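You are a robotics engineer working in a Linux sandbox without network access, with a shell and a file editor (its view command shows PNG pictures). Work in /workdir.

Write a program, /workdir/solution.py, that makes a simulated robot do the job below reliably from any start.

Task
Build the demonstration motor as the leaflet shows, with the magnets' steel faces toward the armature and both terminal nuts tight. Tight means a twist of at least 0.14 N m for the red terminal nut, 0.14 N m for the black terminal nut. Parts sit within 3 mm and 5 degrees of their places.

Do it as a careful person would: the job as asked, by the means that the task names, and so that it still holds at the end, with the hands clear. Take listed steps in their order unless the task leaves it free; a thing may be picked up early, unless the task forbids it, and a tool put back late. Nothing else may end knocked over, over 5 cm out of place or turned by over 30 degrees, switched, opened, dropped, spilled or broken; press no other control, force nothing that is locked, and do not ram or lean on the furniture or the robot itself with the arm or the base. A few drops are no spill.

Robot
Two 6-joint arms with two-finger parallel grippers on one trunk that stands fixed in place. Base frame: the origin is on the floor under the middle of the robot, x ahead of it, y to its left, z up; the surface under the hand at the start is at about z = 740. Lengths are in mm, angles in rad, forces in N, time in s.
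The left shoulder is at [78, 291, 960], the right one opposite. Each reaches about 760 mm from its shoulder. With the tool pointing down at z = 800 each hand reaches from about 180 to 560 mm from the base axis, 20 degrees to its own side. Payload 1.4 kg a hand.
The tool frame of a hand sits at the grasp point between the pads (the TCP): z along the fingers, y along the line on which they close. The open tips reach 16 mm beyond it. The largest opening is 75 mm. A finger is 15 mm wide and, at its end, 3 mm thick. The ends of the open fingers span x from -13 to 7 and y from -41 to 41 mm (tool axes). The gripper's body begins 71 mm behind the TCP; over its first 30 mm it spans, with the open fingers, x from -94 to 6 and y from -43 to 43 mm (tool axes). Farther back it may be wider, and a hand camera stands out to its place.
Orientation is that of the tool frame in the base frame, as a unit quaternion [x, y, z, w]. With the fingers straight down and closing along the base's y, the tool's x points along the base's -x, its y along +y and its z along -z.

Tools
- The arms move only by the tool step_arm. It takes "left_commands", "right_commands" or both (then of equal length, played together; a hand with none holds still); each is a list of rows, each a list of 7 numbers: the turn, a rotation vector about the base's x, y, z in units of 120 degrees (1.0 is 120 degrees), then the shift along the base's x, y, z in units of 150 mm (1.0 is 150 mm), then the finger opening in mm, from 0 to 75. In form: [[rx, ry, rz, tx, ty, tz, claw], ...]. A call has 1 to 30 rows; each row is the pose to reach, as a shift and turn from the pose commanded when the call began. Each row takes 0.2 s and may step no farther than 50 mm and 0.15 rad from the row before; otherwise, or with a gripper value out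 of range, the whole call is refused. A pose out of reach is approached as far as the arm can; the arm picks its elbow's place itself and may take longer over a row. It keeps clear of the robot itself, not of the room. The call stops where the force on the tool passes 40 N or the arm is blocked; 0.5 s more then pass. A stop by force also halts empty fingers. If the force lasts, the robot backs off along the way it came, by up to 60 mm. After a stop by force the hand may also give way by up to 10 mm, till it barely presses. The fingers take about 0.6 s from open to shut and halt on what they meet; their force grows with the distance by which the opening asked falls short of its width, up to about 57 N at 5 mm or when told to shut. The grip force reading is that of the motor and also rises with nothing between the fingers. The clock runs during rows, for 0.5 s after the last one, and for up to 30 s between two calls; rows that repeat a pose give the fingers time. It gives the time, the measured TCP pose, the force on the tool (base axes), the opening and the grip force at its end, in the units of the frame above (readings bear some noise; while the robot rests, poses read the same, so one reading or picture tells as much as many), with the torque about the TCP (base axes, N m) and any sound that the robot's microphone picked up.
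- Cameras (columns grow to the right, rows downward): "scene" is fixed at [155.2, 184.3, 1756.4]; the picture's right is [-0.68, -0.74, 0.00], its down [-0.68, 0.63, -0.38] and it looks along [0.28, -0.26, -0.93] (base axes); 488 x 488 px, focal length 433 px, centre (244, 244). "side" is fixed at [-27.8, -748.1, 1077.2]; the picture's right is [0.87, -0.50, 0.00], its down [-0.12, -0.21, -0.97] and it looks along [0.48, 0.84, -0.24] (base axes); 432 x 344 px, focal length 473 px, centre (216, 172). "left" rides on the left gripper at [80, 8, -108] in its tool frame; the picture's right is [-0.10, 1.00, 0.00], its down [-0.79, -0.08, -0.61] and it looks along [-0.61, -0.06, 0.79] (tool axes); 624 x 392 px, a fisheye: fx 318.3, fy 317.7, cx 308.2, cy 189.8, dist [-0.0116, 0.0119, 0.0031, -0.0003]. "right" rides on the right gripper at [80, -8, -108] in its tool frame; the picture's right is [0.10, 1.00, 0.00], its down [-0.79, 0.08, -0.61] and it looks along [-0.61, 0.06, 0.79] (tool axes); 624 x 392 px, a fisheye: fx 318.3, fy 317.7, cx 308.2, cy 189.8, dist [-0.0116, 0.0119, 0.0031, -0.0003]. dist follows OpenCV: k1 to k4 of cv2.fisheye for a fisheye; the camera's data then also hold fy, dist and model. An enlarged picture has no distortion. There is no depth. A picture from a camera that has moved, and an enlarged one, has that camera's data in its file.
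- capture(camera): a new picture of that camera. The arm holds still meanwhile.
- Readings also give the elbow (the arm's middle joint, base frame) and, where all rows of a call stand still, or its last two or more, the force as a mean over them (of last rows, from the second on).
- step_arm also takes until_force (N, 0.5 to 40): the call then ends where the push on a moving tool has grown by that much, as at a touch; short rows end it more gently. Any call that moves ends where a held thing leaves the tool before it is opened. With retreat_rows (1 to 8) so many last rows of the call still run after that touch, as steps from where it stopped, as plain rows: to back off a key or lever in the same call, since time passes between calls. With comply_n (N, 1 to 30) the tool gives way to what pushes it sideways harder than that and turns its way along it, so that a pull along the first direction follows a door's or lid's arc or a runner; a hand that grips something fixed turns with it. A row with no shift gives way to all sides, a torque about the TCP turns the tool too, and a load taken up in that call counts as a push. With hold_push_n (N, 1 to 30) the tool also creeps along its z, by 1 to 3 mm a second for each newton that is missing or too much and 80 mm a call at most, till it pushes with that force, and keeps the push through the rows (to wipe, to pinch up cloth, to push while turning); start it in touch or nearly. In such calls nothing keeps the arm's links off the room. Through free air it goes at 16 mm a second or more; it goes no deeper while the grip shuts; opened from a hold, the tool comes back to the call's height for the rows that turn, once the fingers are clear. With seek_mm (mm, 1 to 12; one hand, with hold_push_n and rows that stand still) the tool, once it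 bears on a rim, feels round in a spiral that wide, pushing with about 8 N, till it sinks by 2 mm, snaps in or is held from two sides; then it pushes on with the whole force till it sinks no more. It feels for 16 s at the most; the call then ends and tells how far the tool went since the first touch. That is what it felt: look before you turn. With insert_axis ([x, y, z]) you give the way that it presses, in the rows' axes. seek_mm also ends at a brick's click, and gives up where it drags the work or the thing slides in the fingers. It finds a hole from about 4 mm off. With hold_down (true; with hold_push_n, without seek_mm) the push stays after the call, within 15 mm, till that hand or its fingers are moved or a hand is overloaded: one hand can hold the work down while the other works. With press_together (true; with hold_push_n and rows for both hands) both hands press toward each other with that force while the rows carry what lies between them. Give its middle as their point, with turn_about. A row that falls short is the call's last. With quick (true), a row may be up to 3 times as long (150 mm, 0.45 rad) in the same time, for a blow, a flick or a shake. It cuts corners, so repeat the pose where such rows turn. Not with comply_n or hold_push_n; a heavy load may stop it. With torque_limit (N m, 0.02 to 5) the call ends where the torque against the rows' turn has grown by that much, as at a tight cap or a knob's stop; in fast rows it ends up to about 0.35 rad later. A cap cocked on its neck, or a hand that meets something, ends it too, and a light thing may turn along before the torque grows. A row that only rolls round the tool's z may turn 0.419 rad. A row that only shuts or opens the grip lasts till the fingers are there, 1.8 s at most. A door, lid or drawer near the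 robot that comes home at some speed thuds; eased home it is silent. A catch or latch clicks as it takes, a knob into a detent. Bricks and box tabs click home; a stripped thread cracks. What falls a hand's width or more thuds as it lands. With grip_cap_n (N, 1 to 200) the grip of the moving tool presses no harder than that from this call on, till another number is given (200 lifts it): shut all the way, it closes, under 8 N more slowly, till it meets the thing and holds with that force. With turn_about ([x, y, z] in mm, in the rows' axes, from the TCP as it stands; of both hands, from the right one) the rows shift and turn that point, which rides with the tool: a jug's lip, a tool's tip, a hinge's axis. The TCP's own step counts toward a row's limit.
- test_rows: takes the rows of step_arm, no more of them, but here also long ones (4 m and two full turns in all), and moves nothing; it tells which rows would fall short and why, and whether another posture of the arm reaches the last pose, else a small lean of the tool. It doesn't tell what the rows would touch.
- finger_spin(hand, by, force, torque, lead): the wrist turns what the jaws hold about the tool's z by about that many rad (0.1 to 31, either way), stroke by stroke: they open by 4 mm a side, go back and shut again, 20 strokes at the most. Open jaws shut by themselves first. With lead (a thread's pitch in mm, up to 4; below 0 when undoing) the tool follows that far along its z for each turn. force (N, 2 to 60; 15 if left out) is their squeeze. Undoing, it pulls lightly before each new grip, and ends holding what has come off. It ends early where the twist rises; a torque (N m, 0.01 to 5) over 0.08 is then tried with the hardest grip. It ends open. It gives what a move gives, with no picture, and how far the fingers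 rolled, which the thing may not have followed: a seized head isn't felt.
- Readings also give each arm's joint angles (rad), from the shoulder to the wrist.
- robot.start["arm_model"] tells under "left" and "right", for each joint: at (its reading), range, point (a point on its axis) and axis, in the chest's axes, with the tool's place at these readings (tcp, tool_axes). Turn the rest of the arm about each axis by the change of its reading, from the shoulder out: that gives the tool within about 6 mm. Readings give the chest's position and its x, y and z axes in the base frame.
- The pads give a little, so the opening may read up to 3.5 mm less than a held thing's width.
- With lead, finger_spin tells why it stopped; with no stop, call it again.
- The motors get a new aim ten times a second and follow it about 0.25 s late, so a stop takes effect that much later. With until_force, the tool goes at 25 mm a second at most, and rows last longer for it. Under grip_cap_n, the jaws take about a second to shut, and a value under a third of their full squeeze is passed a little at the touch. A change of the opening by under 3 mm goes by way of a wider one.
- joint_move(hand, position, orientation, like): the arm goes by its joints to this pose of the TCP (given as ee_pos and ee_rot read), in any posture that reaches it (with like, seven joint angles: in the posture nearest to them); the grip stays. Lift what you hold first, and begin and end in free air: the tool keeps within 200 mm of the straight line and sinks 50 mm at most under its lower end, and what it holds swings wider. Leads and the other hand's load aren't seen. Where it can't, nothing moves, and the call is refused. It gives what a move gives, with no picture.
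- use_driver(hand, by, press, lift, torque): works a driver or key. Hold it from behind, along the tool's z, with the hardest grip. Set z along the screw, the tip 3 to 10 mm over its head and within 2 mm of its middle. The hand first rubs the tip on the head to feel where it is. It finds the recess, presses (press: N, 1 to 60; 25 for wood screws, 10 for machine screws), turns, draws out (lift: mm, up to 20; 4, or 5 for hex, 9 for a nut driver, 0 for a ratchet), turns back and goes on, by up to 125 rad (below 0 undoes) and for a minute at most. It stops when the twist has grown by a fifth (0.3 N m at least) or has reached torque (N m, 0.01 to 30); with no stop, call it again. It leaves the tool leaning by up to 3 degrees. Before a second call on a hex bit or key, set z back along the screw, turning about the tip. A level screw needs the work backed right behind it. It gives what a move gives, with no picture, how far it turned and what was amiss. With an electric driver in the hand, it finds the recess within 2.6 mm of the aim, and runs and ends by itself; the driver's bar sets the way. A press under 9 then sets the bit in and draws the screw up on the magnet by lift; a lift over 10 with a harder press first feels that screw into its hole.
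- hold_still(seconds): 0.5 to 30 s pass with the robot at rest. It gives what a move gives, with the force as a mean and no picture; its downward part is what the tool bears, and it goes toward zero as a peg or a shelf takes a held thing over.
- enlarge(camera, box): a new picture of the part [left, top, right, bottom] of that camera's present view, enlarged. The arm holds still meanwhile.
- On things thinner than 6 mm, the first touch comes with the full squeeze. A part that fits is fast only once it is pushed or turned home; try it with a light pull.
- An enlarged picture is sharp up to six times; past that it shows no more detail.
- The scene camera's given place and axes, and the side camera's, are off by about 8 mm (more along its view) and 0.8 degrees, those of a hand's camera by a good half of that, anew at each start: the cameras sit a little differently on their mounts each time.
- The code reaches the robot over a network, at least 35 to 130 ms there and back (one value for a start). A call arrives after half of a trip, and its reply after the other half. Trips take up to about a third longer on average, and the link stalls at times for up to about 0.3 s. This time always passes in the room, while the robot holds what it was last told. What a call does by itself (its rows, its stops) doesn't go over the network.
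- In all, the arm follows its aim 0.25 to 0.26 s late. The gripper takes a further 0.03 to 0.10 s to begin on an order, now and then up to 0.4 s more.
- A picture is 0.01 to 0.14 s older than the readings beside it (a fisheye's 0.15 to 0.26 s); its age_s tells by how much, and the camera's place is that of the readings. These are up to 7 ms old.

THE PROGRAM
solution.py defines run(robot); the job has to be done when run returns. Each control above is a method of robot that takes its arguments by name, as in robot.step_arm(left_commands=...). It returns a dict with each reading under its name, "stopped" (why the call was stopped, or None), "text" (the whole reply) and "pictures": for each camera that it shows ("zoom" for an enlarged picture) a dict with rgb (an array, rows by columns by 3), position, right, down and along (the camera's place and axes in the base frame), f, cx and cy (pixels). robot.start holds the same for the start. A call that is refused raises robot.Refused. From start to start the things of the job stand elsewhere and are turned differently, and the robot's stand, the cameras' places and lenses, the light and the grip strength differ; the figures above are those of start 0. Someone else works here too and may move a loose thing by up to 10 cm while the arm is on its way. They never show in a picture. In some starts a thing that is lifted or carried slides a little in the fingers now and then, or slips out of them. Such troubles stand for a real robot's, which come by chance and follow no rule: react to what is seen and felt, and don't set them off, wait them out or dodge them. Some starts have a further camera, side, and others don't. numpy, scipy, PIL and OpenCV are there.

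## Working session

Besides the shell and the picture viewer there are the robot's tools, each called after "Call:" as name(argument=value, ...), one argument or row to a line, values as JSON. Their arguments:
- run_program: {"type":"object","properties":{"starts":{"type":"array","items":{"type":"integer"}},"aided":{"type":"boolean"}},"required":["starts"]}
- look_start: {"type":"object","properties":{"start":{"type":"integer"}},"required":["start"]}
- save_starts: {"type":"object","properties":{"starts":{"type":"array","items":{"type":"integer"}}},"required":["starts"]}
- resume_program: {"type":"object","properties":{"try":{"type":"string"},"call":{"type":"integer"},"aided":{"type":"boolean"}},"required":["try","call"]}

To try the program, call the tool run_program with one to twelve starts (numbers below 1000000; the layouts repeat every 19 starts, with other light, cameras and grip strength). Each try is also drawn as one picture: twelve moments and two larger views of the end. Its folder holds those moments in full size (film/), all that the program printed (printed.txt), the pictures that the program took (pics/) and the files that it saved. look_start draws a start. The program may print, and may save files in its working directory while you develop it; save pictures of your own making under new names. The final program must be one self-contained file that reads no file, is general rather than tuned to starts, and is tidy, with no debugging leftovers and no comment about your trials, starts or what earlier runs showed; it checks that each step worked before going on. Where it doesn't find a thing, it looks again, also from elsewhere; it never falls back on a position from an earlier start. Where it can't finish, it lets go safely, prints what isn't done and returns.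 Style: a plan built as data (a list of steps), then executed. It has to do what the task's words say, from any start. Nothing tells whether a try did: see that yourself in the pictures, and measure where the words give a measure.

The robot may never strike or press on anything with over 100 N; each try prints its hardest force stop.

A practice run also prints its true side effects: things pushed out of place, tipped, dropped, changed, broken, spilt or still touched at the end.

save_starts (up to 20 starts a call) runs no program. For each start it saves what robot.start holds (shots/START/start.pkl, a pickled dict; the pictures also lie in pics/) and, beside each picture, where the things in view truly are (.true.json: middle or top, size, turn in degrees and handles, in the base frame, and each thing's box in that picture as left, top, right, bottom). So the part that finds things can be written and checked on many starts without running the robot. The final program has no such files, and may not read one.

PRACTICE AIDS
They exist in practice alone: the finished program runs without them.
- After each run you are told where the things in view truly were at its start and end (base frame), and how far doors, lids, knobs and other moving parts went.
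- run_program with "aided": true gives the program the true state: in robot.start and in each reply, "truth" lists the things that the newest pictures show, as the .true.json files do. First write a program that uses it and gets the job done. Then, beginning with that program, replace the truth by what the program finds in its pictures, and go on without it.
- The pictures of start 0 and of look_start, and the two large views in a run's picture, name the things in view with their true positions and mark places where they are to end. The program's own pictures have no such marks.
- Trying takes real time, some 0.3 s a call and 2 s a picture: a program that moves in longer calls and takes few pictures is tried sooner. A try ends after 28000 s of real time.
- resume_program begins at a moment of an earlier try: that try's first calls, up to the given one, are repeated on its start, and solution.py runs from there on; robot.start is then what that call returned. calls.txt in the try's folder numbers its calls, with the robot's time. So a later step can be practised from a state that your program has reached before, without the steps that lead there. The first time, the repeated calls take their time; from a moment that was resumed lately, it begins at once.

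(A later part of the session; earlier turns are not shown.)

Call:
run_program(
  starts=[20,22,25,27,30,33],
  aided=true,
)

```text
start 20: the program ran to its end; ended at 950 s after 633 calls; force stops 0; side effects: none; picture: runs/029_start20/film.png
truly, at the start (base frame, mm): motor base middle [482.0, -54.0, 760.0], turned -1.0 degrees; armature middle [590.0, 215.0, 774.0], turned -90.0 degrees; bearing post middle [470.0, 230.0, 771.0], turned -90.0 degrees; red field magnet middle [407.0, -412.0, 770.0], turned -117.0 degrees; brush holder middle [536.0, -310.0, 762.0], turned -167.0 degrees; bearing post middle [470.0, 170.0, 771.0], turned -90.0 degrees; blue field magnet middle [466.0, 66.0, 770.0], turned -101.0 degrees; brush holder middle [520.0, -409.0, 762.0], turned 153.0 degrees; red terminal nut middle [514.0, -206.0, 747.0], turned 83.0 degrees; black terminal nut middle [436.0, -224.0, 747.0], turned 170.0 degrees
truly, at the end (base frame, mm): motor base middle [363.0, -58.0, 760.0], turned 16.0 degrees; armature middle [363.0, -58.0, 796.0], turned 16.0 degrees; bearing post middle [302.0, -76.0, 777.0], turned -164.0 degrees; red field magnet middle [351.0, -95.0, 783.0], turned 16.0 degrees; brush holder middle [388.0, -18.0, 781.0], turned -164.0 degrees; bearing post middle [425.0, -40.0, 777.0], turned -164.0 degrees; blue field magnet middle [334.0, -33.0, 783.0], turned -164.0 degrees; brush holder middle [405.0, -79.0, 781.0], turned 16.0 degrees; red terminal nut middle [408.0, -93.0, 784.0], turned 104.0 degrees; black terminal nut middle [384.0, -5.0, 784.0], turned -72.0 degrees
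stand the red magnet at N: let go for practice
put a brush holder on the minus stud: let go for practice
put a brush holder on the minus stud: the brush holder has slid too far in the fingers
put a brush holder on the plus stud: let go for practice
put a brush holder on the plus stud: the brush holder has slid too far in the fingers
put a brush holder on the plus stud: the brush holder has slid too far in the fingers
screw the black nut tight on the minus stud: let go for practice
screw the red nut tight on the plus stud: let go for practice

start 22: the program ran to its end; ended at 1125 s after 729 calls; force stops 0; side effects: none; picture: runs/029_start22/film.png
truly, at the start (base frame, mm): motor base middle [499.0, -150.0, 760.0], turned 30.0 degrees; armature middle [590.0, 115.0, 774.0], turned -90.0 degrees; bearing post middle [470.0, 130.0, 771.0], turned -90.0 degrees; red field magnet middle [529.0, -512.0, 770.0], turned -10.0 degrees; brush holder middle [661.0, -370.0, 762.0], turned -65.0 degrees; bearing post middle [470.0, 70.0, 771.0], turned -90.0 degrees; blue field magnet middle [486.0, -301.0, 770.0], turned -12.0 degrees; brush holder middle [553.0, -396.0, 762.0], turned 72.0 degrees; red terminal nut middle [480.0, -488.0, 750.0], turned -4.0 degrees; black terminal nut middle [648.0, -196.0, 747.0], turned -146.0 degrees
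truly, at the end (base frame, mm): motor base middle [377.0, -92.0, 760.0], turned 48.0 degrees; armature middle [378.0, -91.0, 796.0], turned 49.0 degrees; bearing post middle [420.0, -43.0, 777.0], turned -131.0 degrees; red field magnet middle [481.0, -289.0, 748.0], turned 65.0 degrees; brush holder middle [376.0, -45.0, 781.0], turned -131.0 degrees; bearing post middle [335.0, -139.0, 777.0], turned -131.0 degrees; blue field magnet middle [339.0, -87.0, 783.0], turned -132.0 degrees; brush holder middle [424.0, -87.0, 781.0], turned 48.0 degrees; red terminal nut middle [434.0, -97.0, 784.0], turned 142.0 degrees; black terminal nut middle [350.0, 34.0, 749.0], turned -28.0 degrees
stand the blue magnet at S: let go for practice
stand the red magnet at N: let go for practice
stand the red magnet at N: the red magnet is not in its seat
stand the red magnet at N: the red magnet is not in its seat
stand the red magnet at N: the red magnet is not in its seat
FAILED stand the red magnet at N
put a brush holder on the minus stud: let go for practice
put a brush holder on the plus stud: let go for practice
screw the black nut tight on the minus stud: the black nut is not in its seat
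screw the black nut tight on the minus stud: the black nut had to be pushed free
screw the black nut tight on the minus stud: the black nut had to be pushed free
screw the black nut tight on the minus stud: the black nut had to be pushed free
FAILED screw the black nut tight on the minus stud
screw the red nut tight on the plus stud: let go for practice

start 25: the program ran to its end; ended at 965 s after 653 calls; force stops 0; side effects: none; picture: runs/029_start25/film.png
truly, at the start (base frame, mm): motor base middle [461.0, -85.0, 760.0], turned 13.0 degrees; armature middle [590.0, 165.0, 774.0], turned -90.0 degrees; bearing post middle [470.0, 180.0, 771.0], turned -90.0 degrees; red field magnet middle [617.0, -196.0, 770.0], turned 179.0 degrees; brush holder middle [533.0, -479.0, 762.0], turned -163.0 degrees; bearing post middle [470.0, 120.0, 771.0], turned -90.0 degrees; blue field magnet middle [481.0, -272.0, 770.0], turned -139.0 degrees; brush holder middle [550.0, -235.0, 762.0], turned 103.0 degrees; red terminal nut middle [630.0, -340.0, 747.0], turned -49.0 degrees; black terminal nut middle [354.0, -371.0, 747.0], turned 23.0 degrees
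truly, at the end (base frame, mm): motor base middle [364.0, -30.0, 760.0], turned 31.0 degrees; armature middle [365.0, -30.0, 796.0], turned 31.0 degrees; bearing post middle [309.0, -64.0, 777.0], turned -149.0 degrees; red field magnet middle [362.0, -70.0, 783.0], turned 31.0 degrees; brush holder middle [377.0, 15.0, 781.0], turned -149.0 degrees; bearing post middle [418.0, 3.0, 777.0], turned -149.0 degrees; blue field magnet middle [328.0, -15.0, 783.0], turned -149.0 degrees; brush holder middle [410.0, -40.0, 781.0], turned 31.0 degrees; red terminal nut middle [490.0, -197.0, 747.0], turned -164.0 degrees; black terminal nut middle [369.0, 27.0, 784.0], turned 58.0 degrees
stand a post in the slot by the studs: let go for practice
stand a post in the other slot: let go for practice
stand the blue magnet at S: let go for practice
put a brush holder on the minus stud: let go for practice
put a brush holder on the plus stud: let go for practice
screw the black nut tight on the minus stud: the black nut is not where it was
screw the red nut tight on the plus stud: let go for practice
screw the red nut tight on the plus stud: the red nut had to be pushed free
screw the red nut tight on the plus stud: the red nut had to be pushed free
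screw the red nut tight on the plus stud: the red nut had to be pushed free
FAILED screw the red nut tight on the plus stud

start 27: the program ran to its end; ended at 2925 s after 1332 calls; force stops 0; side effects: none; picture: runs/029_start27/film.png
truly, at the start (base frame, mm): motor base middle [413.0, -43.0, 760.0], turned 81.0 degrees; armature middle [590.0, 215.0, 774.0], turned -90.0 degrees; bearing post middle [470.0, 230.0, 771.0], turned -90.0 degrees; red field magnet middle [585.0, -105.0, 770.0], turned -57.0 degrees; brush holder middle [541.0, 64.0, 762.0], turned 129.0 degrees; bearing post middle [470.0, 170.0, 771.0], turned -90.0 degrees; blue field magnet middle [565.0, 4.0, 770.0], turned -55.0 degrees; brush holder middle [349.0, -437.0, 762.0], turned -164.0 degrees; red terminal nut middle [706.0, -267.0, 747.0], turned -139.0 degrees; black terminal nut middle [551.0, -299.0, 747.0], turned 113.0 degrees
truly, at the end (base frame, mm): motor base middle [345.0, -43.0, 760.0], turned 42.0 degrees; armature middle [590.0, 215.0, 774.0], turned -90.0 degrees; bearing post middle [297.0, -86.0, 777.0], turned 42.0 degrees; red field magnet middle [350.0, -81.0, 783.0], turned 42.0 degrees; brush holder middle [491.0, 42.0, 762.0], turned 139.0 degrees; bearing post middle [390.0, 1.0, 766.0], turned -123.0 degrees; blue field magnet middle [307.0, -33.0, 783.0], turned -138.0 degrees; brush holder middle [458.0, -137.0, 762.0], turned 0.0 degrees; red terminal nut middle [706.0, -267.0, 747.0], turned -139.0 degrees; black terminal nut middle [551.0, -299.0, 747.0], turned 113.0 degrees
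stand a post in the slot by the studs: let go for practice
stand a post in the slot by the studs: the post does not go into its seat
stand a post in the slot by the studs: the post does not go into its seat
stand a post in the slot by the studs: the post does not go into its seat
FAILED stand a post in the slot by the studs
stand a post in the other slot: let go for practice
stand the red magnet at N: let go for practice
stand the red magnet at N: the red magnet has left the fingers
stand the red magnet at N: stopped in row 1 (right hand): the held thing left the tool; the commanded pose is now the measured one
put a brush holder on the minus stud: the brush holder does not go into its seat
put a brush holder on the minus stud: the brush holder does not go into its seat
put a brush holder on the minus stud: the brush holder does not go into its seat
put a brush holder on the minus stud: the brush holder does not go into its seat
FAILED put a brush holder on the minus stud
put a brush holder on the plus stud: the brush holder does not go into its seat
put a brush holder on the plus stud: the brush holder does not go into its seat
put a brush holder on the plus stud: the right arm does not reach there
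put a brush holder on the plus stud: the brush holder has slid too far in the fingers
FAILED put a brush holder on the plus stud

start 30: the program ran to its end; ended at 1132 s after 745 calls; force stops 0; side effects: none; picture: runs/029_start30/film.png
truly, at the start (base frame, mm): motor base middle [429.0, 23.0, 760.0], turned -62.0 degrees; armature middle [590.0, 315.0, 774.0], turned -90.0 degrees; bearing post middle [470.0, 330.0, 771.0], turned -90.0 degrees; red field magnet middle [392.0, -145.0, 770.0], turned 82.0 degrees; brush holder middle [521.0, 183.0, 762.0], turned -3.0 degrees; bearing post middle [470.0, 270.0, 771.0], turned -90.0 degrees; blue field magnet middle [738.0, -256.0, 770.0], turned 132.0 degrees; brush holder middle [578.0, -16.0, 762.0], turned 65.0 degrees; red terminal nut middle [309.0, -155.0, 747.0], turned -126.0 degrees; black terminal nut middle [538.0, -254.0, 747.0], turned 38.0 degrees
truly, at the end (base frame, mm): motor base middle [348.0, 13.0, 760.0], turned 35.0 degrees; armature middle [348.0, 13.0, 796.0], turned 35.0 degrees; bearing post middle [400.0, 50.0, 777.0], turned -145.0 degrees; red field magnet middle [348.0, -26.0, 783.0], turned 35.0 degrees; brush holder middle [357.0, 59.0, 781.0], turned -145.0 degrees; bearing post middle [295.0, -24.0, 777.0], turned -145.0 degrees; blue field magnet middle [472.0, -82.0, 770.0], turned -79.0 degrees; brush holder middle [394.0, 7.0, 781.0], turned 35.0 degrees; red terminal nut middle [402.0, -6.0, 784.0], turned -23.0 degrees; black terminal nut middle [350.0, 70.0, 784.0], turned 65.0 degrees
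stand a post in the other slot: let go for practice
stand a post in the other slot: stopped in row 15 (left hand): the held thing left the tool; the commanded pose is now the measured one
lay the armature in the posts: let go for practice
stand the blue magnet at S: let go for practice
stand the blue magnet at S: the right arm does not reach there
stand the blue magnet at S: no grip reaches the blue magnet
stand the blue magnet at S: no grip reaches the blue magnet
FAILED stand the blue magnet at S
put a brush holder on the minus stud: let go for practice
put a brush holder on the plus stud: let go for practice
screw the red nut tight on the plus stud: let go for practice

start 33: the program ran to its end; ended at 998 s after 647 calls; force stops 0; side effects: none; picture: runs/029_start33/film.png
truly, at the start (base frame, mm): motor base middle [461.0, 32.0, 760.0], turned 67.0 degrees; armature middle [590.0, 315.0, 774.0], turned -90.0 degrees; bearing post middle [470.0, 330.0, 771.0], turned -90.0 degrees; red field magnet middle [597.0, 9.0, 770.0], turned 109.0 degrees; brush holder middle [628.0, -97.0, 762.0], turned 41.0 degrees; bearing post middle [470.0, 270.0, 771.0], turned -90.0 degrees; blue field magnet middle [542.0, -139.0, 770.0], turned -149.0 degrees; brush holder middle [303.0, -100.0, 762.0], turned 180.0 degrees; red terminal nut middle [565.0, -283.0, 747.0], turned 113.0 degrees; black terminal nut middle [549.0, -218.0, 747.0], turned -179.0 degrees
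truly, at the end (base frame, mm): motor base middle [358.0, 32.0, 760.0], turned 164.0 degrees; armature middle [358.0, 32.0, 796.0], turned 164.0 degrees; bearing post middle [419.0, 14.0, 777.0], turned -16.0 degrees; red field magnet middle [597.0, 9.0, 770.0], turned 109.0 degrees; brush holder middle [628.0, -97.0, 762.0], turned 41.0 degrees; bearing post middle [296.0, 50.0, 777.0], turned 164.0 degrees; blue field magnet middle [542.0, -139.0, 770.0], turned -149.0 degrees; brush holder middle [303.0, -100.0, 762.0], turned 180.0 degrees; red terminal nut middle [565.0, -283.0, 747.0], turned 113.0 degrees; black terminal nut middle [549.0, -218.0, 747.0], turned -179.0 degrees
find the kit and calibrate the arms: the base is not where it was
find the kit and calibrate the arms: the base is not where it was
find the kit and calibrate the arms: the base is not where it was
find the kit and calibrate the arms: the base is not where it was
FAILED find the kit and calibrate the arms
stand a post in the other slot: let go for practice
lay the armature in the posts: let go for practice
stand the blue magnet at S: the blue magnet is not where it was
stand the blue magnet at S: the blue magnet is not where it was
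stand the blue magnet at S: the blue magnet is not where it was
stand the blue magnet at S: the blue magnet is not where it was
FAILED stand the blue magnet at S
stand the red magnet at N: the red magnet is not where it was
stand the red magnet at N: the red magnet is not where it was
stand the red magnet at N: the red magnet is not where it was
stand the red magnet at N: the red magnet is not where it was
FAILED stand the red magnet at N
put a brush holder on the minus stud: the brush holder is not where it was
put a brush holder on the minus stud: the brush holder is not where it was
put a brush holder on the minus stud: the brush holder is not where it was
put a brush holder on the minus stud: the brush holder is not where it was
FAILED put a brush holder on the minus stud
put a brush holder on the plus stud: the brush holder is not where it was
put a brush holder on the plus stud: the brush holder is out of reach
put a brush holder on the plus stud: the brush holder is out of reach
put a brush holder on the plus stud: the brush holder is out of reach
FAILED put a brush holder on the plus stud
```

```bash
cd /workdir; cat lg.sh; ./lg.sh 029_start33 1 70 | cut -c1-230
```

```text
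#!/bin/sh
# lg.sh RUN FROM TO [all]
f=$(ls -d /workdir/runs/$1*|tail -1)/log.txt
if [ -z "$4" ]; then grep -v "^  held\|^  base\|calib" $f; else cat $f; fi | sed -n "$2,$3p" | sed 's/array//g; s/  */ /g; s/\[ /[/g; s/ \]/]/g' | cut -c1-200
 survey v0 c13 base (([434.5, 28.6]), 67) ['arme 561,309', 'post 442,265', 'post 442,324', 'redt 568,6', 'blut 516,-141', 'brur 599,-99', 'brur 277,-103', 'redt 538,-284', 'blat 522,-220'] wanted []
 survey v6 c43 base (([444.7, 31.7]), 67) ['blut 526,-139', 'arme 572,315', 'post 452,330', 'post 452,270', 'redt 580,10', 'brur 611,-96', 'brur 287,-101', 'redt 549,-283', 'blat 533,-218'] wanted []
 survey v7 c52 base (([444.7, 31.6]), 67) ['blut 526,-139', 'arme 572,315', 'post 452,331', 'post 452,270', 'redt 580,10', 'brur 611,-96', 'brur 287,-101', 'redt 549,-283', 'blat 533,-218'] wanted []
 survey v9 c68 base (([445.3, 32.4]), 67) ['blut 527,-138', 'arme 572,316', 'post 452,331', 'post 452,271', 'redt 580,11', 'brur 611,-95', 'brur 287,-101', 'redt 550,-282', 'blat 534,-217'] wanted []
 survey v10 c77 base (([445.3, 32.4]), 67) ['blut 527,-138', 'arme 572,316', 'post 452,331', 'post 452,271', 'redt 580,11', 'brur 611,-95', 'brur 287,-101', 'redt 550,-282', 'blat 534,-217'] wanted []
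 survey v12 c93 base (([445.6, 32.7]), 67) ['blut 527,-138', 'arme 573,317', 'post 452,332', 'post 452,272', 'redt 580,11', 'brur 612,-95', 'brur 288,-100', 'redt 551,-281', 'blat 534,-216'] wanted []
 survey v13 c102 base (([445.6, 32.7]), 67) ['blut 527,-138', 'arme 573,317', 'post 452,332', 'post 452,272', 'redt 580,11', 'brur 612,-95', 'brur 288,-100', 'redt 551,-281', 'blat 534,-216'] wanted [
== let go c105 t117 cpu42
== set the base within reach c109 t127 cpu43
 drag left 47.2 [340. 30.] 167
== stand a post in the slot by the studs c121 t154 cpu50
 part v17 w0.76 s0.79 n138 (([452.8, 272.7, 744.5]), ([-1. , 0.4, 1.1, 0.1, -0. , -1.1]))
 took post left z[-0. 0. -1.] w7.9 op7.5 cost0.0 final True slack[0.3 0.1 1. 0.1 0.5 -0.2] t169
 ins lean[0. 0.] at[-0.7 -0.6] rot[-0.2 -0.2 0.] sunk7.1
 ins lean[0. 0.] at[-0.1 0.9] rot[0.1 -0. 0.1] sunk12.5
 OFFER post [0. 0.] True
 seat v24 w0.74 s0.75 n166 ('post', ([-0.4, 0.1, 0.2, -0.2, 0.1, 0.2]), True, [np.float64(0.74), np.float64(0.74), np.float64(0.74), np.float64(0.38), np.float64(0.59)])
== stand a post in the other slot c143 t188 cpu51
 part v25 w0.73 s0.77 n124 (([451.6, 334.8, 744.4]), ([-2.8, -0.5, 1. , 0.1, 0.1, -0.5]))
 took post left z[-0. 0. -1.] w7.9 op7.3 cost0.0 final True slack[0.7 -0. -0.7 -0.4 0.4 -0.3] t202
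 TESTDROP post row 3/16 at [477.8 261.2 823.9] c 154
stand a post in the other slot: let go for practice
 survey v27 c168 base (([341.8, 32.9]), 164) ['blut 528,-137', 'arme 573,317', 'redt 581,11', 'brur 612,-95', 'brur 288,-100', 'redt 551,-281', 'blat 535,-216', 'post 460,292 lying'] wanted []
 truth [([464.0, 258.0, 760.0], 85.0, 90), ([296.0, 50.0, 777.0], 164.0, 0)]
 part v28 w0.84 s0.89 n152 (([457.8, 286. , 759.9]), ([-15.9, 0.2, 5.9, 0.3, 0.2, 0.1]))
 part v29 w0.90 s0.91 n123 (([456.7, 285.5, 756.7]), ([3.1, -0.9, 0.8, 0.2, 0.3, 0.]))
 took post left z[0.3 0.7 -0.7] w26.0 op25.4 cost3.2 final True slack[1.1 0.4 -3.7 -0.2 0.4 0.1] t238
 down err [0.2 2.9 -2.2]
 ins lean[-7. -5.] at[-3.6 4.4] rot[0.4 0.7 -0.2] sunk-0.3
 ins lean[-7. -5.] at[-6.3 3.8] rot[0.7 1.5 0.2] sunk-0.5
 OFFER post [-7. -5.] False
 ins lean[-7. 5.] at[-1.5 -0.7] rot[-0.6 -0.2 -0.1] sunk11.2
 ins lean[-7. 5.] at[-1.2 0.2] rot[0. 0.4 -0.1] sunk13.4
 OFFER post [-7. 5.] True
 seat v38 w0.80 s0.82 n141 ('post', ([-0.2, 0.2, -0.1, -0.1, -0.7, 0.2]), True, [np.float64(0.77), np.float64(0.8), np.float64(0.8), np.float64(0.38), np.float64(0.45)])
== lay the armature in the posts c200 t278 cpu60
 part v39 w0.62 s0.73 n376 (([574.5, 320. , 773.8]), ([-3. , 1.9, -0.3, -0.2, 0.4, -0.6]))
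 took armature left z[0.2 0. -1.] w40.0 op39.3 cost0.0 final True slack[-1. 0.1 -1.7 0. 0. -0.1] t297
 TESTDROP armature row 4/17 at [552.1 217.3 834.5] c 211
lay the armature in the posts: let go for practice
 survey v41 c225 base (([341.9, 32.9]), 164) ['blut 528,-137', 'redt 581,11', 'brur 612,-95', 'brur 288,-100', 'redt 551,-281', 'blat 535,-216', 'arme 514,217'] wanted []
 truth [([535.0, 220.0, 760.0], -103.0, 25)]
 part v42 w0.61 s0.68 n372 (([518.5, 222.6, 759.5]), ([-6.8, 3.1, -14.1, 139. , 0.7, -1.6]))
 part v43 w0.61 s0.67 n369 (([518.5, 223.4, 759.4]), ([-0.7, 0.1, 0.2, -0. , 0. , -0.1]))
 took armature left z[0.2 -0. -1.] w40.0 op39.3 cost0.4 final True slack[0.6 0.1 1.5 -0. 0.2 0.] t331
 ins lean[0. 0.] at[-1.1 0.7] rot[-0.1 -0.1 -0.1] sunk3.5
 ins lean[0. 0.] at[-0.7 0.1] rot[-0.3 -0. 0.1] sunk11.3
 OFFER armature [0. 0.] True
 seat v50 w0.56 s0.66 n387 ('armat', ([0.1, 0.1, 0.3, 0.1, -0.2, 0.]), True, [np.float64(0.56), np.float64(0.54), np.float64(0.54), np.float64(0.54)])
== stand the blue magnet at S c252 t350 cpu77
 part v51 w0.28 s0.58 n234 None
stand the blue magnet at S: the blue magnet is not where it was
 survey v52 c271 base (([342.1, 33.3]), 164) ['redt 581,11', 'brur 612,-95', 'brur 288,-100', 'redt 551,-281', 'blat 535,-216', 'blut 528,-137'] wanted []
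 truth [([542.0, -139.0, 770.0], -149.0, 0)]
 part v53 w0.17 s0.39 n411 None
stand the blue magnet at S: the blue magnet is not where it was
 survey v54 c289 base (([342.1, 33.3]), 164) ['redt 581,11', 'brur 612,-95', 'brur 288,-100', 'redt 551,-281', 'blat 535,-216', 'blut 557,-118 lying'] wanted []
 truth [([542.0, -139.0, 770.0], -149.0, 0)]
 part v55 w0.16 s0.57 n225 None
stand the blue magnet at S: the blue magnet is not where it was
 survey v56 c307 base (([342.1, 33.3]), 164) ['redt 581,11', 'brur 612,-95', 'brur 288,-100', 'redt 551,-281', 'blat 535,-216', 'blut 511,-145 lying'] wanted []
 truth [([542.0, -139.0, 770.0], -149.0, 0)]
 part v57 w0.10 s0.32 n76 None
stand the blue magnet at S: the blue magnet is not where it was
FAILED stand the blue magnet at S
== let go c312 t433 cpu113
== stand the red magnet at N c316 t441 cpu113
 part v58 w0.17 s0.45 n292 None
stand the red magnet at N: the red magnet is not where it was
 survey v59 c333 base (([342.1, 33.3]), 164) ['brur 612,-95', 'brur 288,-100', 'redt 551,-281', 'blat 535,-216', 'redt 581,11'] wanted ['blue magnet']
```

```bash
cd /workdir; ./lg.sh 029_start33 1 24 a | cut -c1-100; cat vm.py; python3 vm.py 029_start33 1 4 5 8
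```

```text
== find the kit and calibrate the arms cNone t0 cpu1
 survey v0 c13 base (([434.5, 28.6]), 67) ['arme 561,309', 'post 442,265', 'post 442,324', 'redt 568
 calib left v1 w0.78 s0.87 n420 
 calib left v2 w0.73 s0.78 n420 
 calib left v3 w0.82 s0.89 n420 
 calib left v4 w0.83 s0.88 n420 
 calib right v5 w0.26 s0.79 n420 
find the kit and calibrate the arms: the base is not where it was
 survey v6 c43 base (([444.7, 31.7]), 67) ['blut 526,-139', 'arme 572,315', 'post 452,330', 'post 45
 survey v7 c52 base (([444.7, 31.6]), 67) ['blut 526,-139', 'arme 572,315', 'post 452,331', 'post 45
 calib right v8 w0.25 s0.80 n420 
find the kit and calibrate the arms: the base is not where it was
 survey v9 c68 base (([445.3, 32.4]), 67) ['blut 527,-138', 'arme 572,316', 'post 452,331', 'post 45
 survey v10 c77 base (([445.3, 32.4]), 67) ['blut 527,-138', 'arme 572,316', 'post 452,331', 'post 4
 calib right v11 w0.27 s0.80 n420 
find the kit and calibrate the arms: the base is not where it was
 survey v12 c93 base (([445.6, 32.7]), 67) ['blut 527,-138', 'arme 573,317', 'post 452,332', 'post 4
 survey v13 c102 base (([445.6, 32.7]), 67) ['blut 527,-138', 'arme 573,317', 'post 452,332', 'post 
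 calib right v14 w0.25 s0.79 n420 
find the kit and calibrate the arms: the base is not where it was
FAILED find the kit and calibrate the arms
== let go c105 t117 cpu42
== set the base within reach c109 t127 cpu43
 drag left 47.2 [340. 30.] 167
import sys,glob
from PIL import Image
run=sorted(glob.glob(f'/workdir/runs/{sys.argv[1]}*'))[-1];idx=sys.argv[2:]
fs=sorted(glob.glob(run+'/v*.jpg'))
if idx:
    keep=[]
    for s in idx:
        a=s.split('-');keep+=list(range(int(a[0]),int(a[-1])+1))
    fs=[f for i,f in enumerate(fs) if i in keep]
n=len(fs);cols=1 if n==1 else 2 if n<=4 else 3 if n<=9 else 4 if n<=16 else 6;w=min(500,1200//cols)
W=Image.new('RGB',(cols*w,(n+cols-1)//cols*w))
for k,f in enumerate(fs): W.paste(Image.open(f).resize((w,w),Image.LANCZOS),(k%cols*w,k//cols*w))
W.save('/workdir/pics/m.png');print(run,n)
/workdir/runs/029_start33 4
```

View /workdir/pics/m.png

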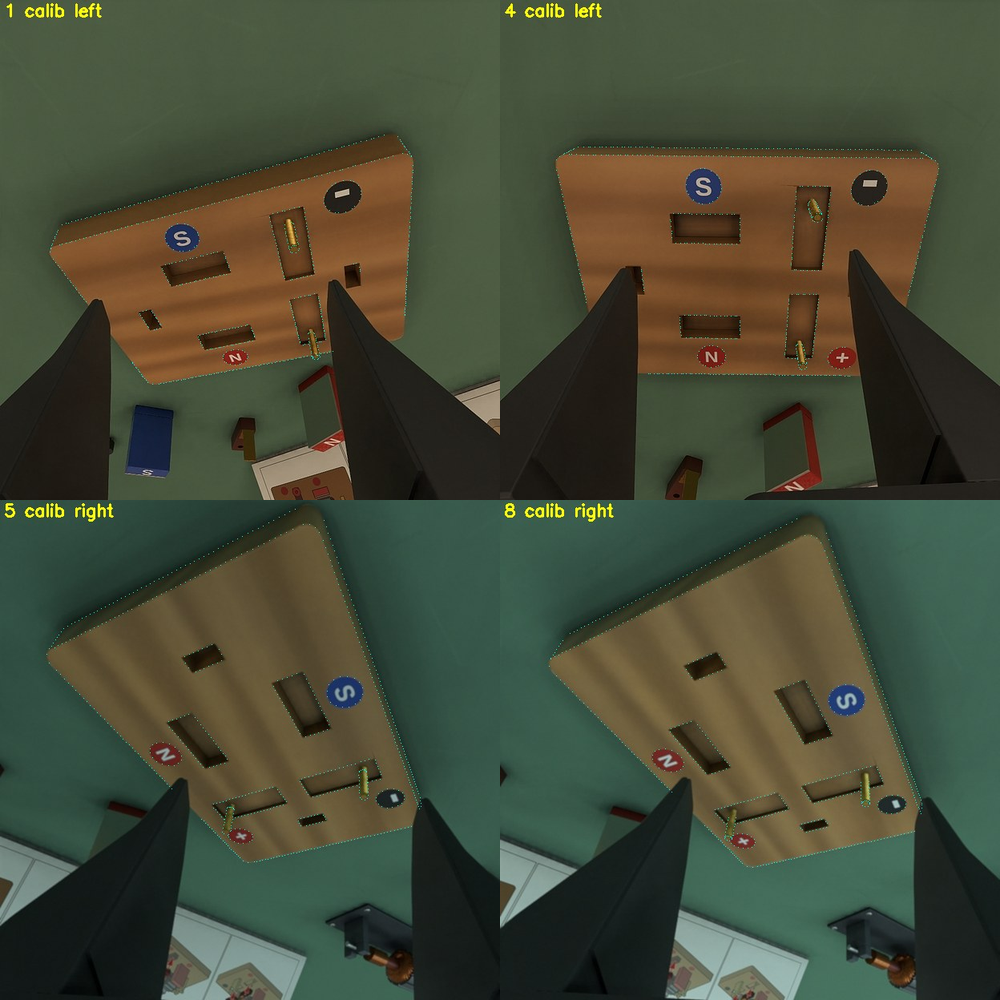

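```bash
cd /workdir; sed -n 125,379p src/b_shape.py
```

```text
        """Which of the points this shape hides from the eye (both in the shape's own axes)."""
        hidden = np.zeros(len(points), bool)
        rays = points - eye
        for normals, offsets, _, _ in self.solids:
            room = offsets + grow - normals @ eye
            rate = rays @ normals.T
            reach = room / np.where(np.abs(rate) < 1e-9, 1e-9, rate)
            enter = np.where(rate <= -1e-9, reach, 0).max(1)
            leave = np.where(rate > -1e-9, reach, 1).min(1)
            hidden |= enter < np.minimum(leave, 1)
        return hidden

    def distance(self, points):
        """A lower bound of the distance from the points to the shape."""
        return np.min([(points @ normals.T - offsets).max(-1) for normals, offsets, _, _ in self.solids], 0)


# ----------------------------------------------------------------------------
# Pictures, and fitting a shape's edges to them
# ----------------------------------------------------------------------------

# How each paint can look: middles and widths in log red / green, log blue / green and log brightness,
# all counted from the table's green. Tops, sides and glare differ, and bare metal mirrors its surroundings.
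GREEN = np.array([-0.18, -0.29, 0.0])
PAINTS = {
    'table': [(0, 0, -0.1, .035, .035, .35)],
    'paper': [(.27, .1, .35, .08, .1, .3)],
    'wood': [(.52, -.16, 0, .06, .06, .3), (.44, -.22, -.55, .08, .08, .3)],
    'hole': [(.52, -.15, -.7, .12, .18, .35), (.6, .05, -1.8, .6, .15, .5)],
    'red': [(1.1, .05, -.7, .22, .09, .4), (.65, .12, .15, .2, .06, .3), (.8, -.05, -.9, .2, .05, .35),
            (1.3, -.22, -1.25, .13, .08, .3)],
    'blue': [(-.1, .65, -.6, .15, .2, .4), (.15, .45, .2, .08, .12, .35)],
    'black': [(.25, .15, -.7, .05, .05, .3), (.03, -.02, -1.25, .08, .08, .3), (.3, 0, -1.3, .12, .12, .4)],
    'dark': [(.24, .17, -.55, .06, .06, .35), (.05, 0, -1.1, .08, .08, .3)],
    'brown': [(.64, .03, -.7, .09, .05, .3), (.52, -.08, -1.25, .16, .07, .3), (.85, 0, -.9, .1, .1, .3)],
    'copper': [(.61, -.45, 0, .08, .12, .35), (.82, -.5, -.8, .15, .25, .4), (.3, -.4, -.65, .1, .18, .25)],
    'brass': [(.43, -.5, .3, .06, .15, .35), (.4, -.55, -.65, .13, .25, .35), (.3, -.15, -.9, .06, .12, .25),
              (.68, -1.1, -.6, .1, .2, .3)],
    'steel': [(.03, 0, -.4, .06, .05, .17), (.24, .17, .1, .06, .06, .5), (.48, -.15, -.45, .1, .1, .3)],
    'iron': [(.21, .17, -.35, .06, .05, .35), (.24, .19, -1.5, .06, .05, .3)],
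}


class Picture:
    """An enlarged (undistorted) picture; self.T is where its camera is thought to be."""

    def __init__(self, data):
        self.rgb = np.asarray(data['rgb'])
        self.f, self.centre = data['f'], np.array([data['cx'], data['cy']]) - 0.5
        axes = np.array([data['right'], data['down'], data['along']], float).T
        self.told = pose(data['position'], Rotation.from_matrix(axes).as_matrix())
        self.T = self.told
        self.size = np.array(self.rgb.shape[1::-1])
        self.soft = cv2.GaussianBlur(self.rgb.astype(np.float32), (0, 0), 0.7)
        self.tints, self.likeness = None, {}

    def balanced(self):
        """The picture's tints, with the camera's cast and exposure taken out by the table and the wood."""
        r, g, b = np.moveaxis(np.log(self.soft + 8), -1, 0)
        tints = np.stack([r - g, b - g, g], -1) - GREEN.astype(np.float32)
        some = tints[::4, ::4].reshape(-1, 3)
        misses = np.vstack([some - PAINTS[paint][0][:3] for paint in ('table', 'wood')])
        misses = misses[np.abs(misses[:, :2]).max(1) < 0.11]
        cast = np.percentile(misses, (50, 50, 60), axis=0).diagonal() if len(misses) > 50 else (0, 0, g.mean())
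        return tints - np.float32(cast)

    def like(self, paint):
        """For each pixel, from 0 to 1, how much it looks like this paint."""
        if self.tints is None:
            self.tints = self.balanced()
        if paint not in self.likeness:
            far = np.min([cv2.transform(((self.tints - look[:3]) / look[3:]) ** 2, np.ones((1, 3)))
                          for look in np.float32(PAINTS[paint])], 0)
            self.likeness[paint] = 1 / (1 + (far / 7) ** 3)
        return self.likeness[paint]

    def at(self, image, uv):
        i, j = (np.clip(uv[..., k] + 0.5, 0, self.size[k] - 1).astype(int) for k in (0, 1))
        return image[j, i]

    def project(self, points):
        return points[..., :2] / np.maximum(points[..., 2:], 1.0) * self.f + self.centre

    def pixel(self, points):
        return self.project(apply(inv(self.T), points))

    def shows(self, uv, margin=0):
        return ((uv >= margin) & (uv <= self.size - 1 - margin)).all(-1)

    def on_level(self, uv, z):
        rays = np.c_[(np.atleast_2d(uv) - self.centre) / self.f, np.ones(len(np.atleast_2d(uv)))] @ self.T[:3, :3].T
        return self.T[:3, 3] + rays * ((z - self.T[2, 3]) / np.minimum(rays[:, 2], -1e-3))[:, None]


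def seen_edges(picture, shape, T, others=(), most=260):
    """The shape's edge points in view at pose T: indices, pixels, normals, and how a nudge moves them."""
    C = inv(picture.T) @ T
    eye = inv(C)[:3, 3]
    sight = unit(eye - shape.p)
    f1, f2 = (sight * shape.n1).sum(1), (sight * shape.n2).sum(1)
    keep = np.where(shape.smooth, f1 * f2 <= 0, np.maximum(f1, f2) > 0.03)
    ahead = apply(C, shape.p)
    keep &= (ahead[:, 2] > 20) & picture.shows(picture.project(ahead), 4)
    keep &= np.abs((sight * shape.t).sum(1)) < 0.97
    index = np.flatnonzero(keep)
    index = index[~shape.hides(eye, shape.p[index] + 0.05 * sight[index], -0.04)]
    for other, place, grow in others:
        relative = inv(place) @ T
        index = index[~other.hides(apply(relative, eye), apply(relative, shape.p[index] + 0.3 * sight[index]), grow)]
    if len(index) > most:
        index = index[np.linspace(0, len(index) - 1, most).astype(int)]
    P = ahead[index]
    uv = picture.project(P)
    along = unit(picture.project(apply(C, shape.p[index] + 0.1 * shape.t[index])) - uv)
    normal = np.c_[-along[:, 1], along[:, 0]]
    slope = np.c_[normal, -(normal * P[:, :2]).sum(1) / P[:, 2]] * (picture.f / P[:, 2:]) @ C[:3, :3]
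    return index, uv, normal, np.c_[slope, np.cross(shape.p[index], slope)]


def edge_strength(picture, uv, normal, reach, blur):
    """How strong an edge is met along each normal, at whole pixels from -reach to reach."""
    steps = np.arange(-reach - 1, reach + 2)
    along = np.c_[normal[:, 1], -normal[:, 0]]
    profile = 0
    for side in (-2.0, -1.0, 0.0, 1.0, 2.0):
        at = (uv + side * along)[:, None] + steps[:, None] * normal[:, None]
        profile = profile + cv2.remap(picture.soft, at.astype(np.float32), None, cv2.INTER_LINEAR,
                                      borderMode=cv2.BORDER_REPLICATE) / 5
    if blur:
        profile = ndimage.gaussian_filter1d(profile, blur, axis=1, mode='nearest')
    change = np.linalg.norm(profile[:, 2:] - profile[:, :-2], axis=2) * (1 + blur / 2)
    level = ndimage.uniform_filter1d(np.linalg.norm(profile, axis=2), 9, axis=1)[:, 1:-1]
    return change, change / (level + 45)


def edge_peaks(picture, uv, normal, reach, blur):
    """The three best edges along each normal: their offsets in pixels, and their worth from 0 to 1."""
    change, strength = edge_strength(picture, uv, normal, reach, blur)
    left, mid, right = change[:, :-2], change[:, 1:-1], change[:, 2:]
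    worth = strength[:, 1:-1] ** 2 / (strength[:, 1:-1] ** 2 + 0.07 ** 2)
    worth = np.where((mid >= left) & (mid > right), worth, 0)
    offset = np.arange(1 - reach, reach) + 0.5 * (left - right) / np.minimum(left - 2 * mid + right, -1e-6)
    best = np.argsort(-np.where(worth > 0, strength[:, 1:-1], 0), axis=1)[:, :3 if reach < 9 else 6]
    return np.take_along_axis(offset, best, 1), np.take_along_axis(worth, best, 1)


class Fit:
    """A fitted pose T, its covariance, what the pictures alone tell, and the share of edges met."""

    def __init__(self, T, cov, info=None, share=0.0, count=0):
        self.T, self.cov, self.share, self.count, self.worth = T, cov, share, count, 0.0
        self.info = np.zeros((6, 6)) if info is None else info


def spread(shift, twist_deg):
    """A covariance from standard deviations (one or three each) in mm and degrees."""
    return np.diag(np.r_[np.broadcast_to(shift, 3), np.radians(np.broadcast_to(twist_deg, 3))] ** 2)


def carried(cov, T):
    """A covariance of nudges in one frame, as nudges in the frame that has pose T in it."""
    M = adjoint(inv(T))
    return M @ cov @ M.T


def adjoint(T):
    rot = T[:3, :3]
    return np.block([[rot, np.cross(T[:3, 3], rot.T).T], [np.zeros((3, 3)), rot]])


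def blur_of(picture, shape, T):
    """How many pixels an edge may be off although the pose is right."""
    return max(1.0, shape.slop * picture.f / np.linalg.norm(apply(T, shape.middle) - picture.T[:3, 3]))


def search_edges(picture, shape, T, cov, others, rng):
    """The nudge, of those that the covariance allows, which lays most edges on edges in the picture."""
    _, uv, normal, slope = seen_edges(picture, shape, T, others, 170)
    if len(uv) < 12:
        return np.zeros(6)
    root = np.linalg.cholesky(cov + 1e-12 * np.eye(6))
    gain = slope @ root
    width = np.sqrt((gain ** 2).sum(1).mean())
    reach = int(np.clip(3.5 * width, 5, 70))
    offset, worth = edge_peaks(picture, uv, normal, reach, 0.8)
    cells = np.arange(-reach, reach + 1)
    rows = np.arange(len(uv))

    def score(z, sigma):
        table = (worth[:, :, None] * np.exp(-0.5 * ((cells - offset[:, :, None]) / sigma) ** 2)).max(1)
        moved = np.clip(np.rint(z @ gain.T), -reach, reach).astype(int) + reach
        return table[rows, moved].mean(1) - 0.004 * (z ** 2).sum(1)

    def pull(z, sigma):
        miss = offset - (z @ gain.T)[:, :, None]
        weight = worth * np.exp(-0.5 * (miss / sigma) ** 2)
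        best = weight.argmax(2)[..., None]
        miss, weight = np.take_along_axis(miss, best, 2)[..., 0], np.take_along_axis(weight, best, 2)[..., 0]
        weight = weight / (sigma ** 2 * 0.008 * len(uv))
        stiff = (gain.T * weight[:, None, :]) @ gain + np.eye(6)
        return z + np.linalg.solve(stiff, ((weight * miss) @ gain - z)[..., None])[..., 0]

    z = np.vstack([np.zeros(6), rng.normal(size=(2500, 6)) * 1.25])
    blur = blur_of(picture, shape, T)
    sigma = max(1.5 * blur, 0.25 * width)
    z = z[np.argsort(-score(z, sigma))[:60]]
    while True:
        for _ in range(4):
            z = pull(z, sigma)
        if sigma <= blur:
            return root @ z[np.argmax(score(z, blur))]
        sigma = max(blur, sigma * 0.6)


def fit_edges(picture, shape, start, cov, others=(), centre=None):
    """Fits the pose of a shape that is expected at centre with that covariance, beginning at start."""
    centre = start if centre is None else centre
    rng = np.random.default_rng(0)
    T = start @ nudge(search_edges(picture, shape, start, cov, others, rng))
    T = T @ nudge(search_edges(picture, shape, T, cov * 0.15, others, rng))
    prior, blur = np.linalg.inv(cov + 1e-12 * np.eye(6)), blur_of(picture, shape, T)
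    for sigma in blur * np.array([1.6, 1.0, 0.7]):
        _, uv, normal, slope = seen_edges(picture, shape, T, others, 420)
        if len(uv) < 12:
            return Fit(centre, cov)
        offset, worth = edge_peaks(picture, uv, normal, min(8, int(5 * blur)), 0)
        step, off_centre = np.zeros(6), gap(centre, T)
        for _ in range(4):
            miss = offset - (slope @ step)[:, None]
            weight = worth / (1 + (miss / sigma) ** 2) ** 2
            best = weight.argmax(1)[:, None]
            miss, weight = np.take_along_axis(miss, best, 1)[:, 0], np.take_along_axis(weight, best, 1)[:, 0]
            scale = min(1.0, 60 / len(uv)) / (0.5 * blur ** 2) ** 2
            info = scale * (slope.T * weight) @ slope
            step = step + np.linalg.solve(info + prior, scale * (weight * miss) @ slope - prior @ (off_centre + step))
        T = T @ nudge(step)
    met = (worth * (np.abs(offset - (slope @ step)[:, None]) < 1.3 * blur)).max(1)
    return Fit(T, np.linalg.inv(info + prior), info, float(met.mean()), len(uv))


def paint_match(picture, shape, T, others=()):
    """From 0 to 1, how well the picture's colours are those of the shape at T; small patches count for more."""
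    eye, total, weight = apply(inv(T), picture.T[:3, 3]), 0.0, 1e-9
    for paint, (points, normals, area) in shape.skin.items():
        sight = unit(eye - points)
        facing, uv = (sight * normals).sum(1), picture.pixel(apply(T, points))
        index = np.flatnonzero((facing > 0) & picture.shows(uv))
        for other, place, grow in [(shape, T, -0.04), *others]:
            relative = inv(place) @ T
            index = index[~other.hides(apply(relative, eye), apply(relative, (points + 0.3 * sight)[index]), grow)]
        if len(index):
            share = (area * facing[index].sum()) ** 0.4
            total += share * np.average(picture.at(picture.like(paint), uv[index]), weights=facing[index])
            weight += share
    return total / weight
```

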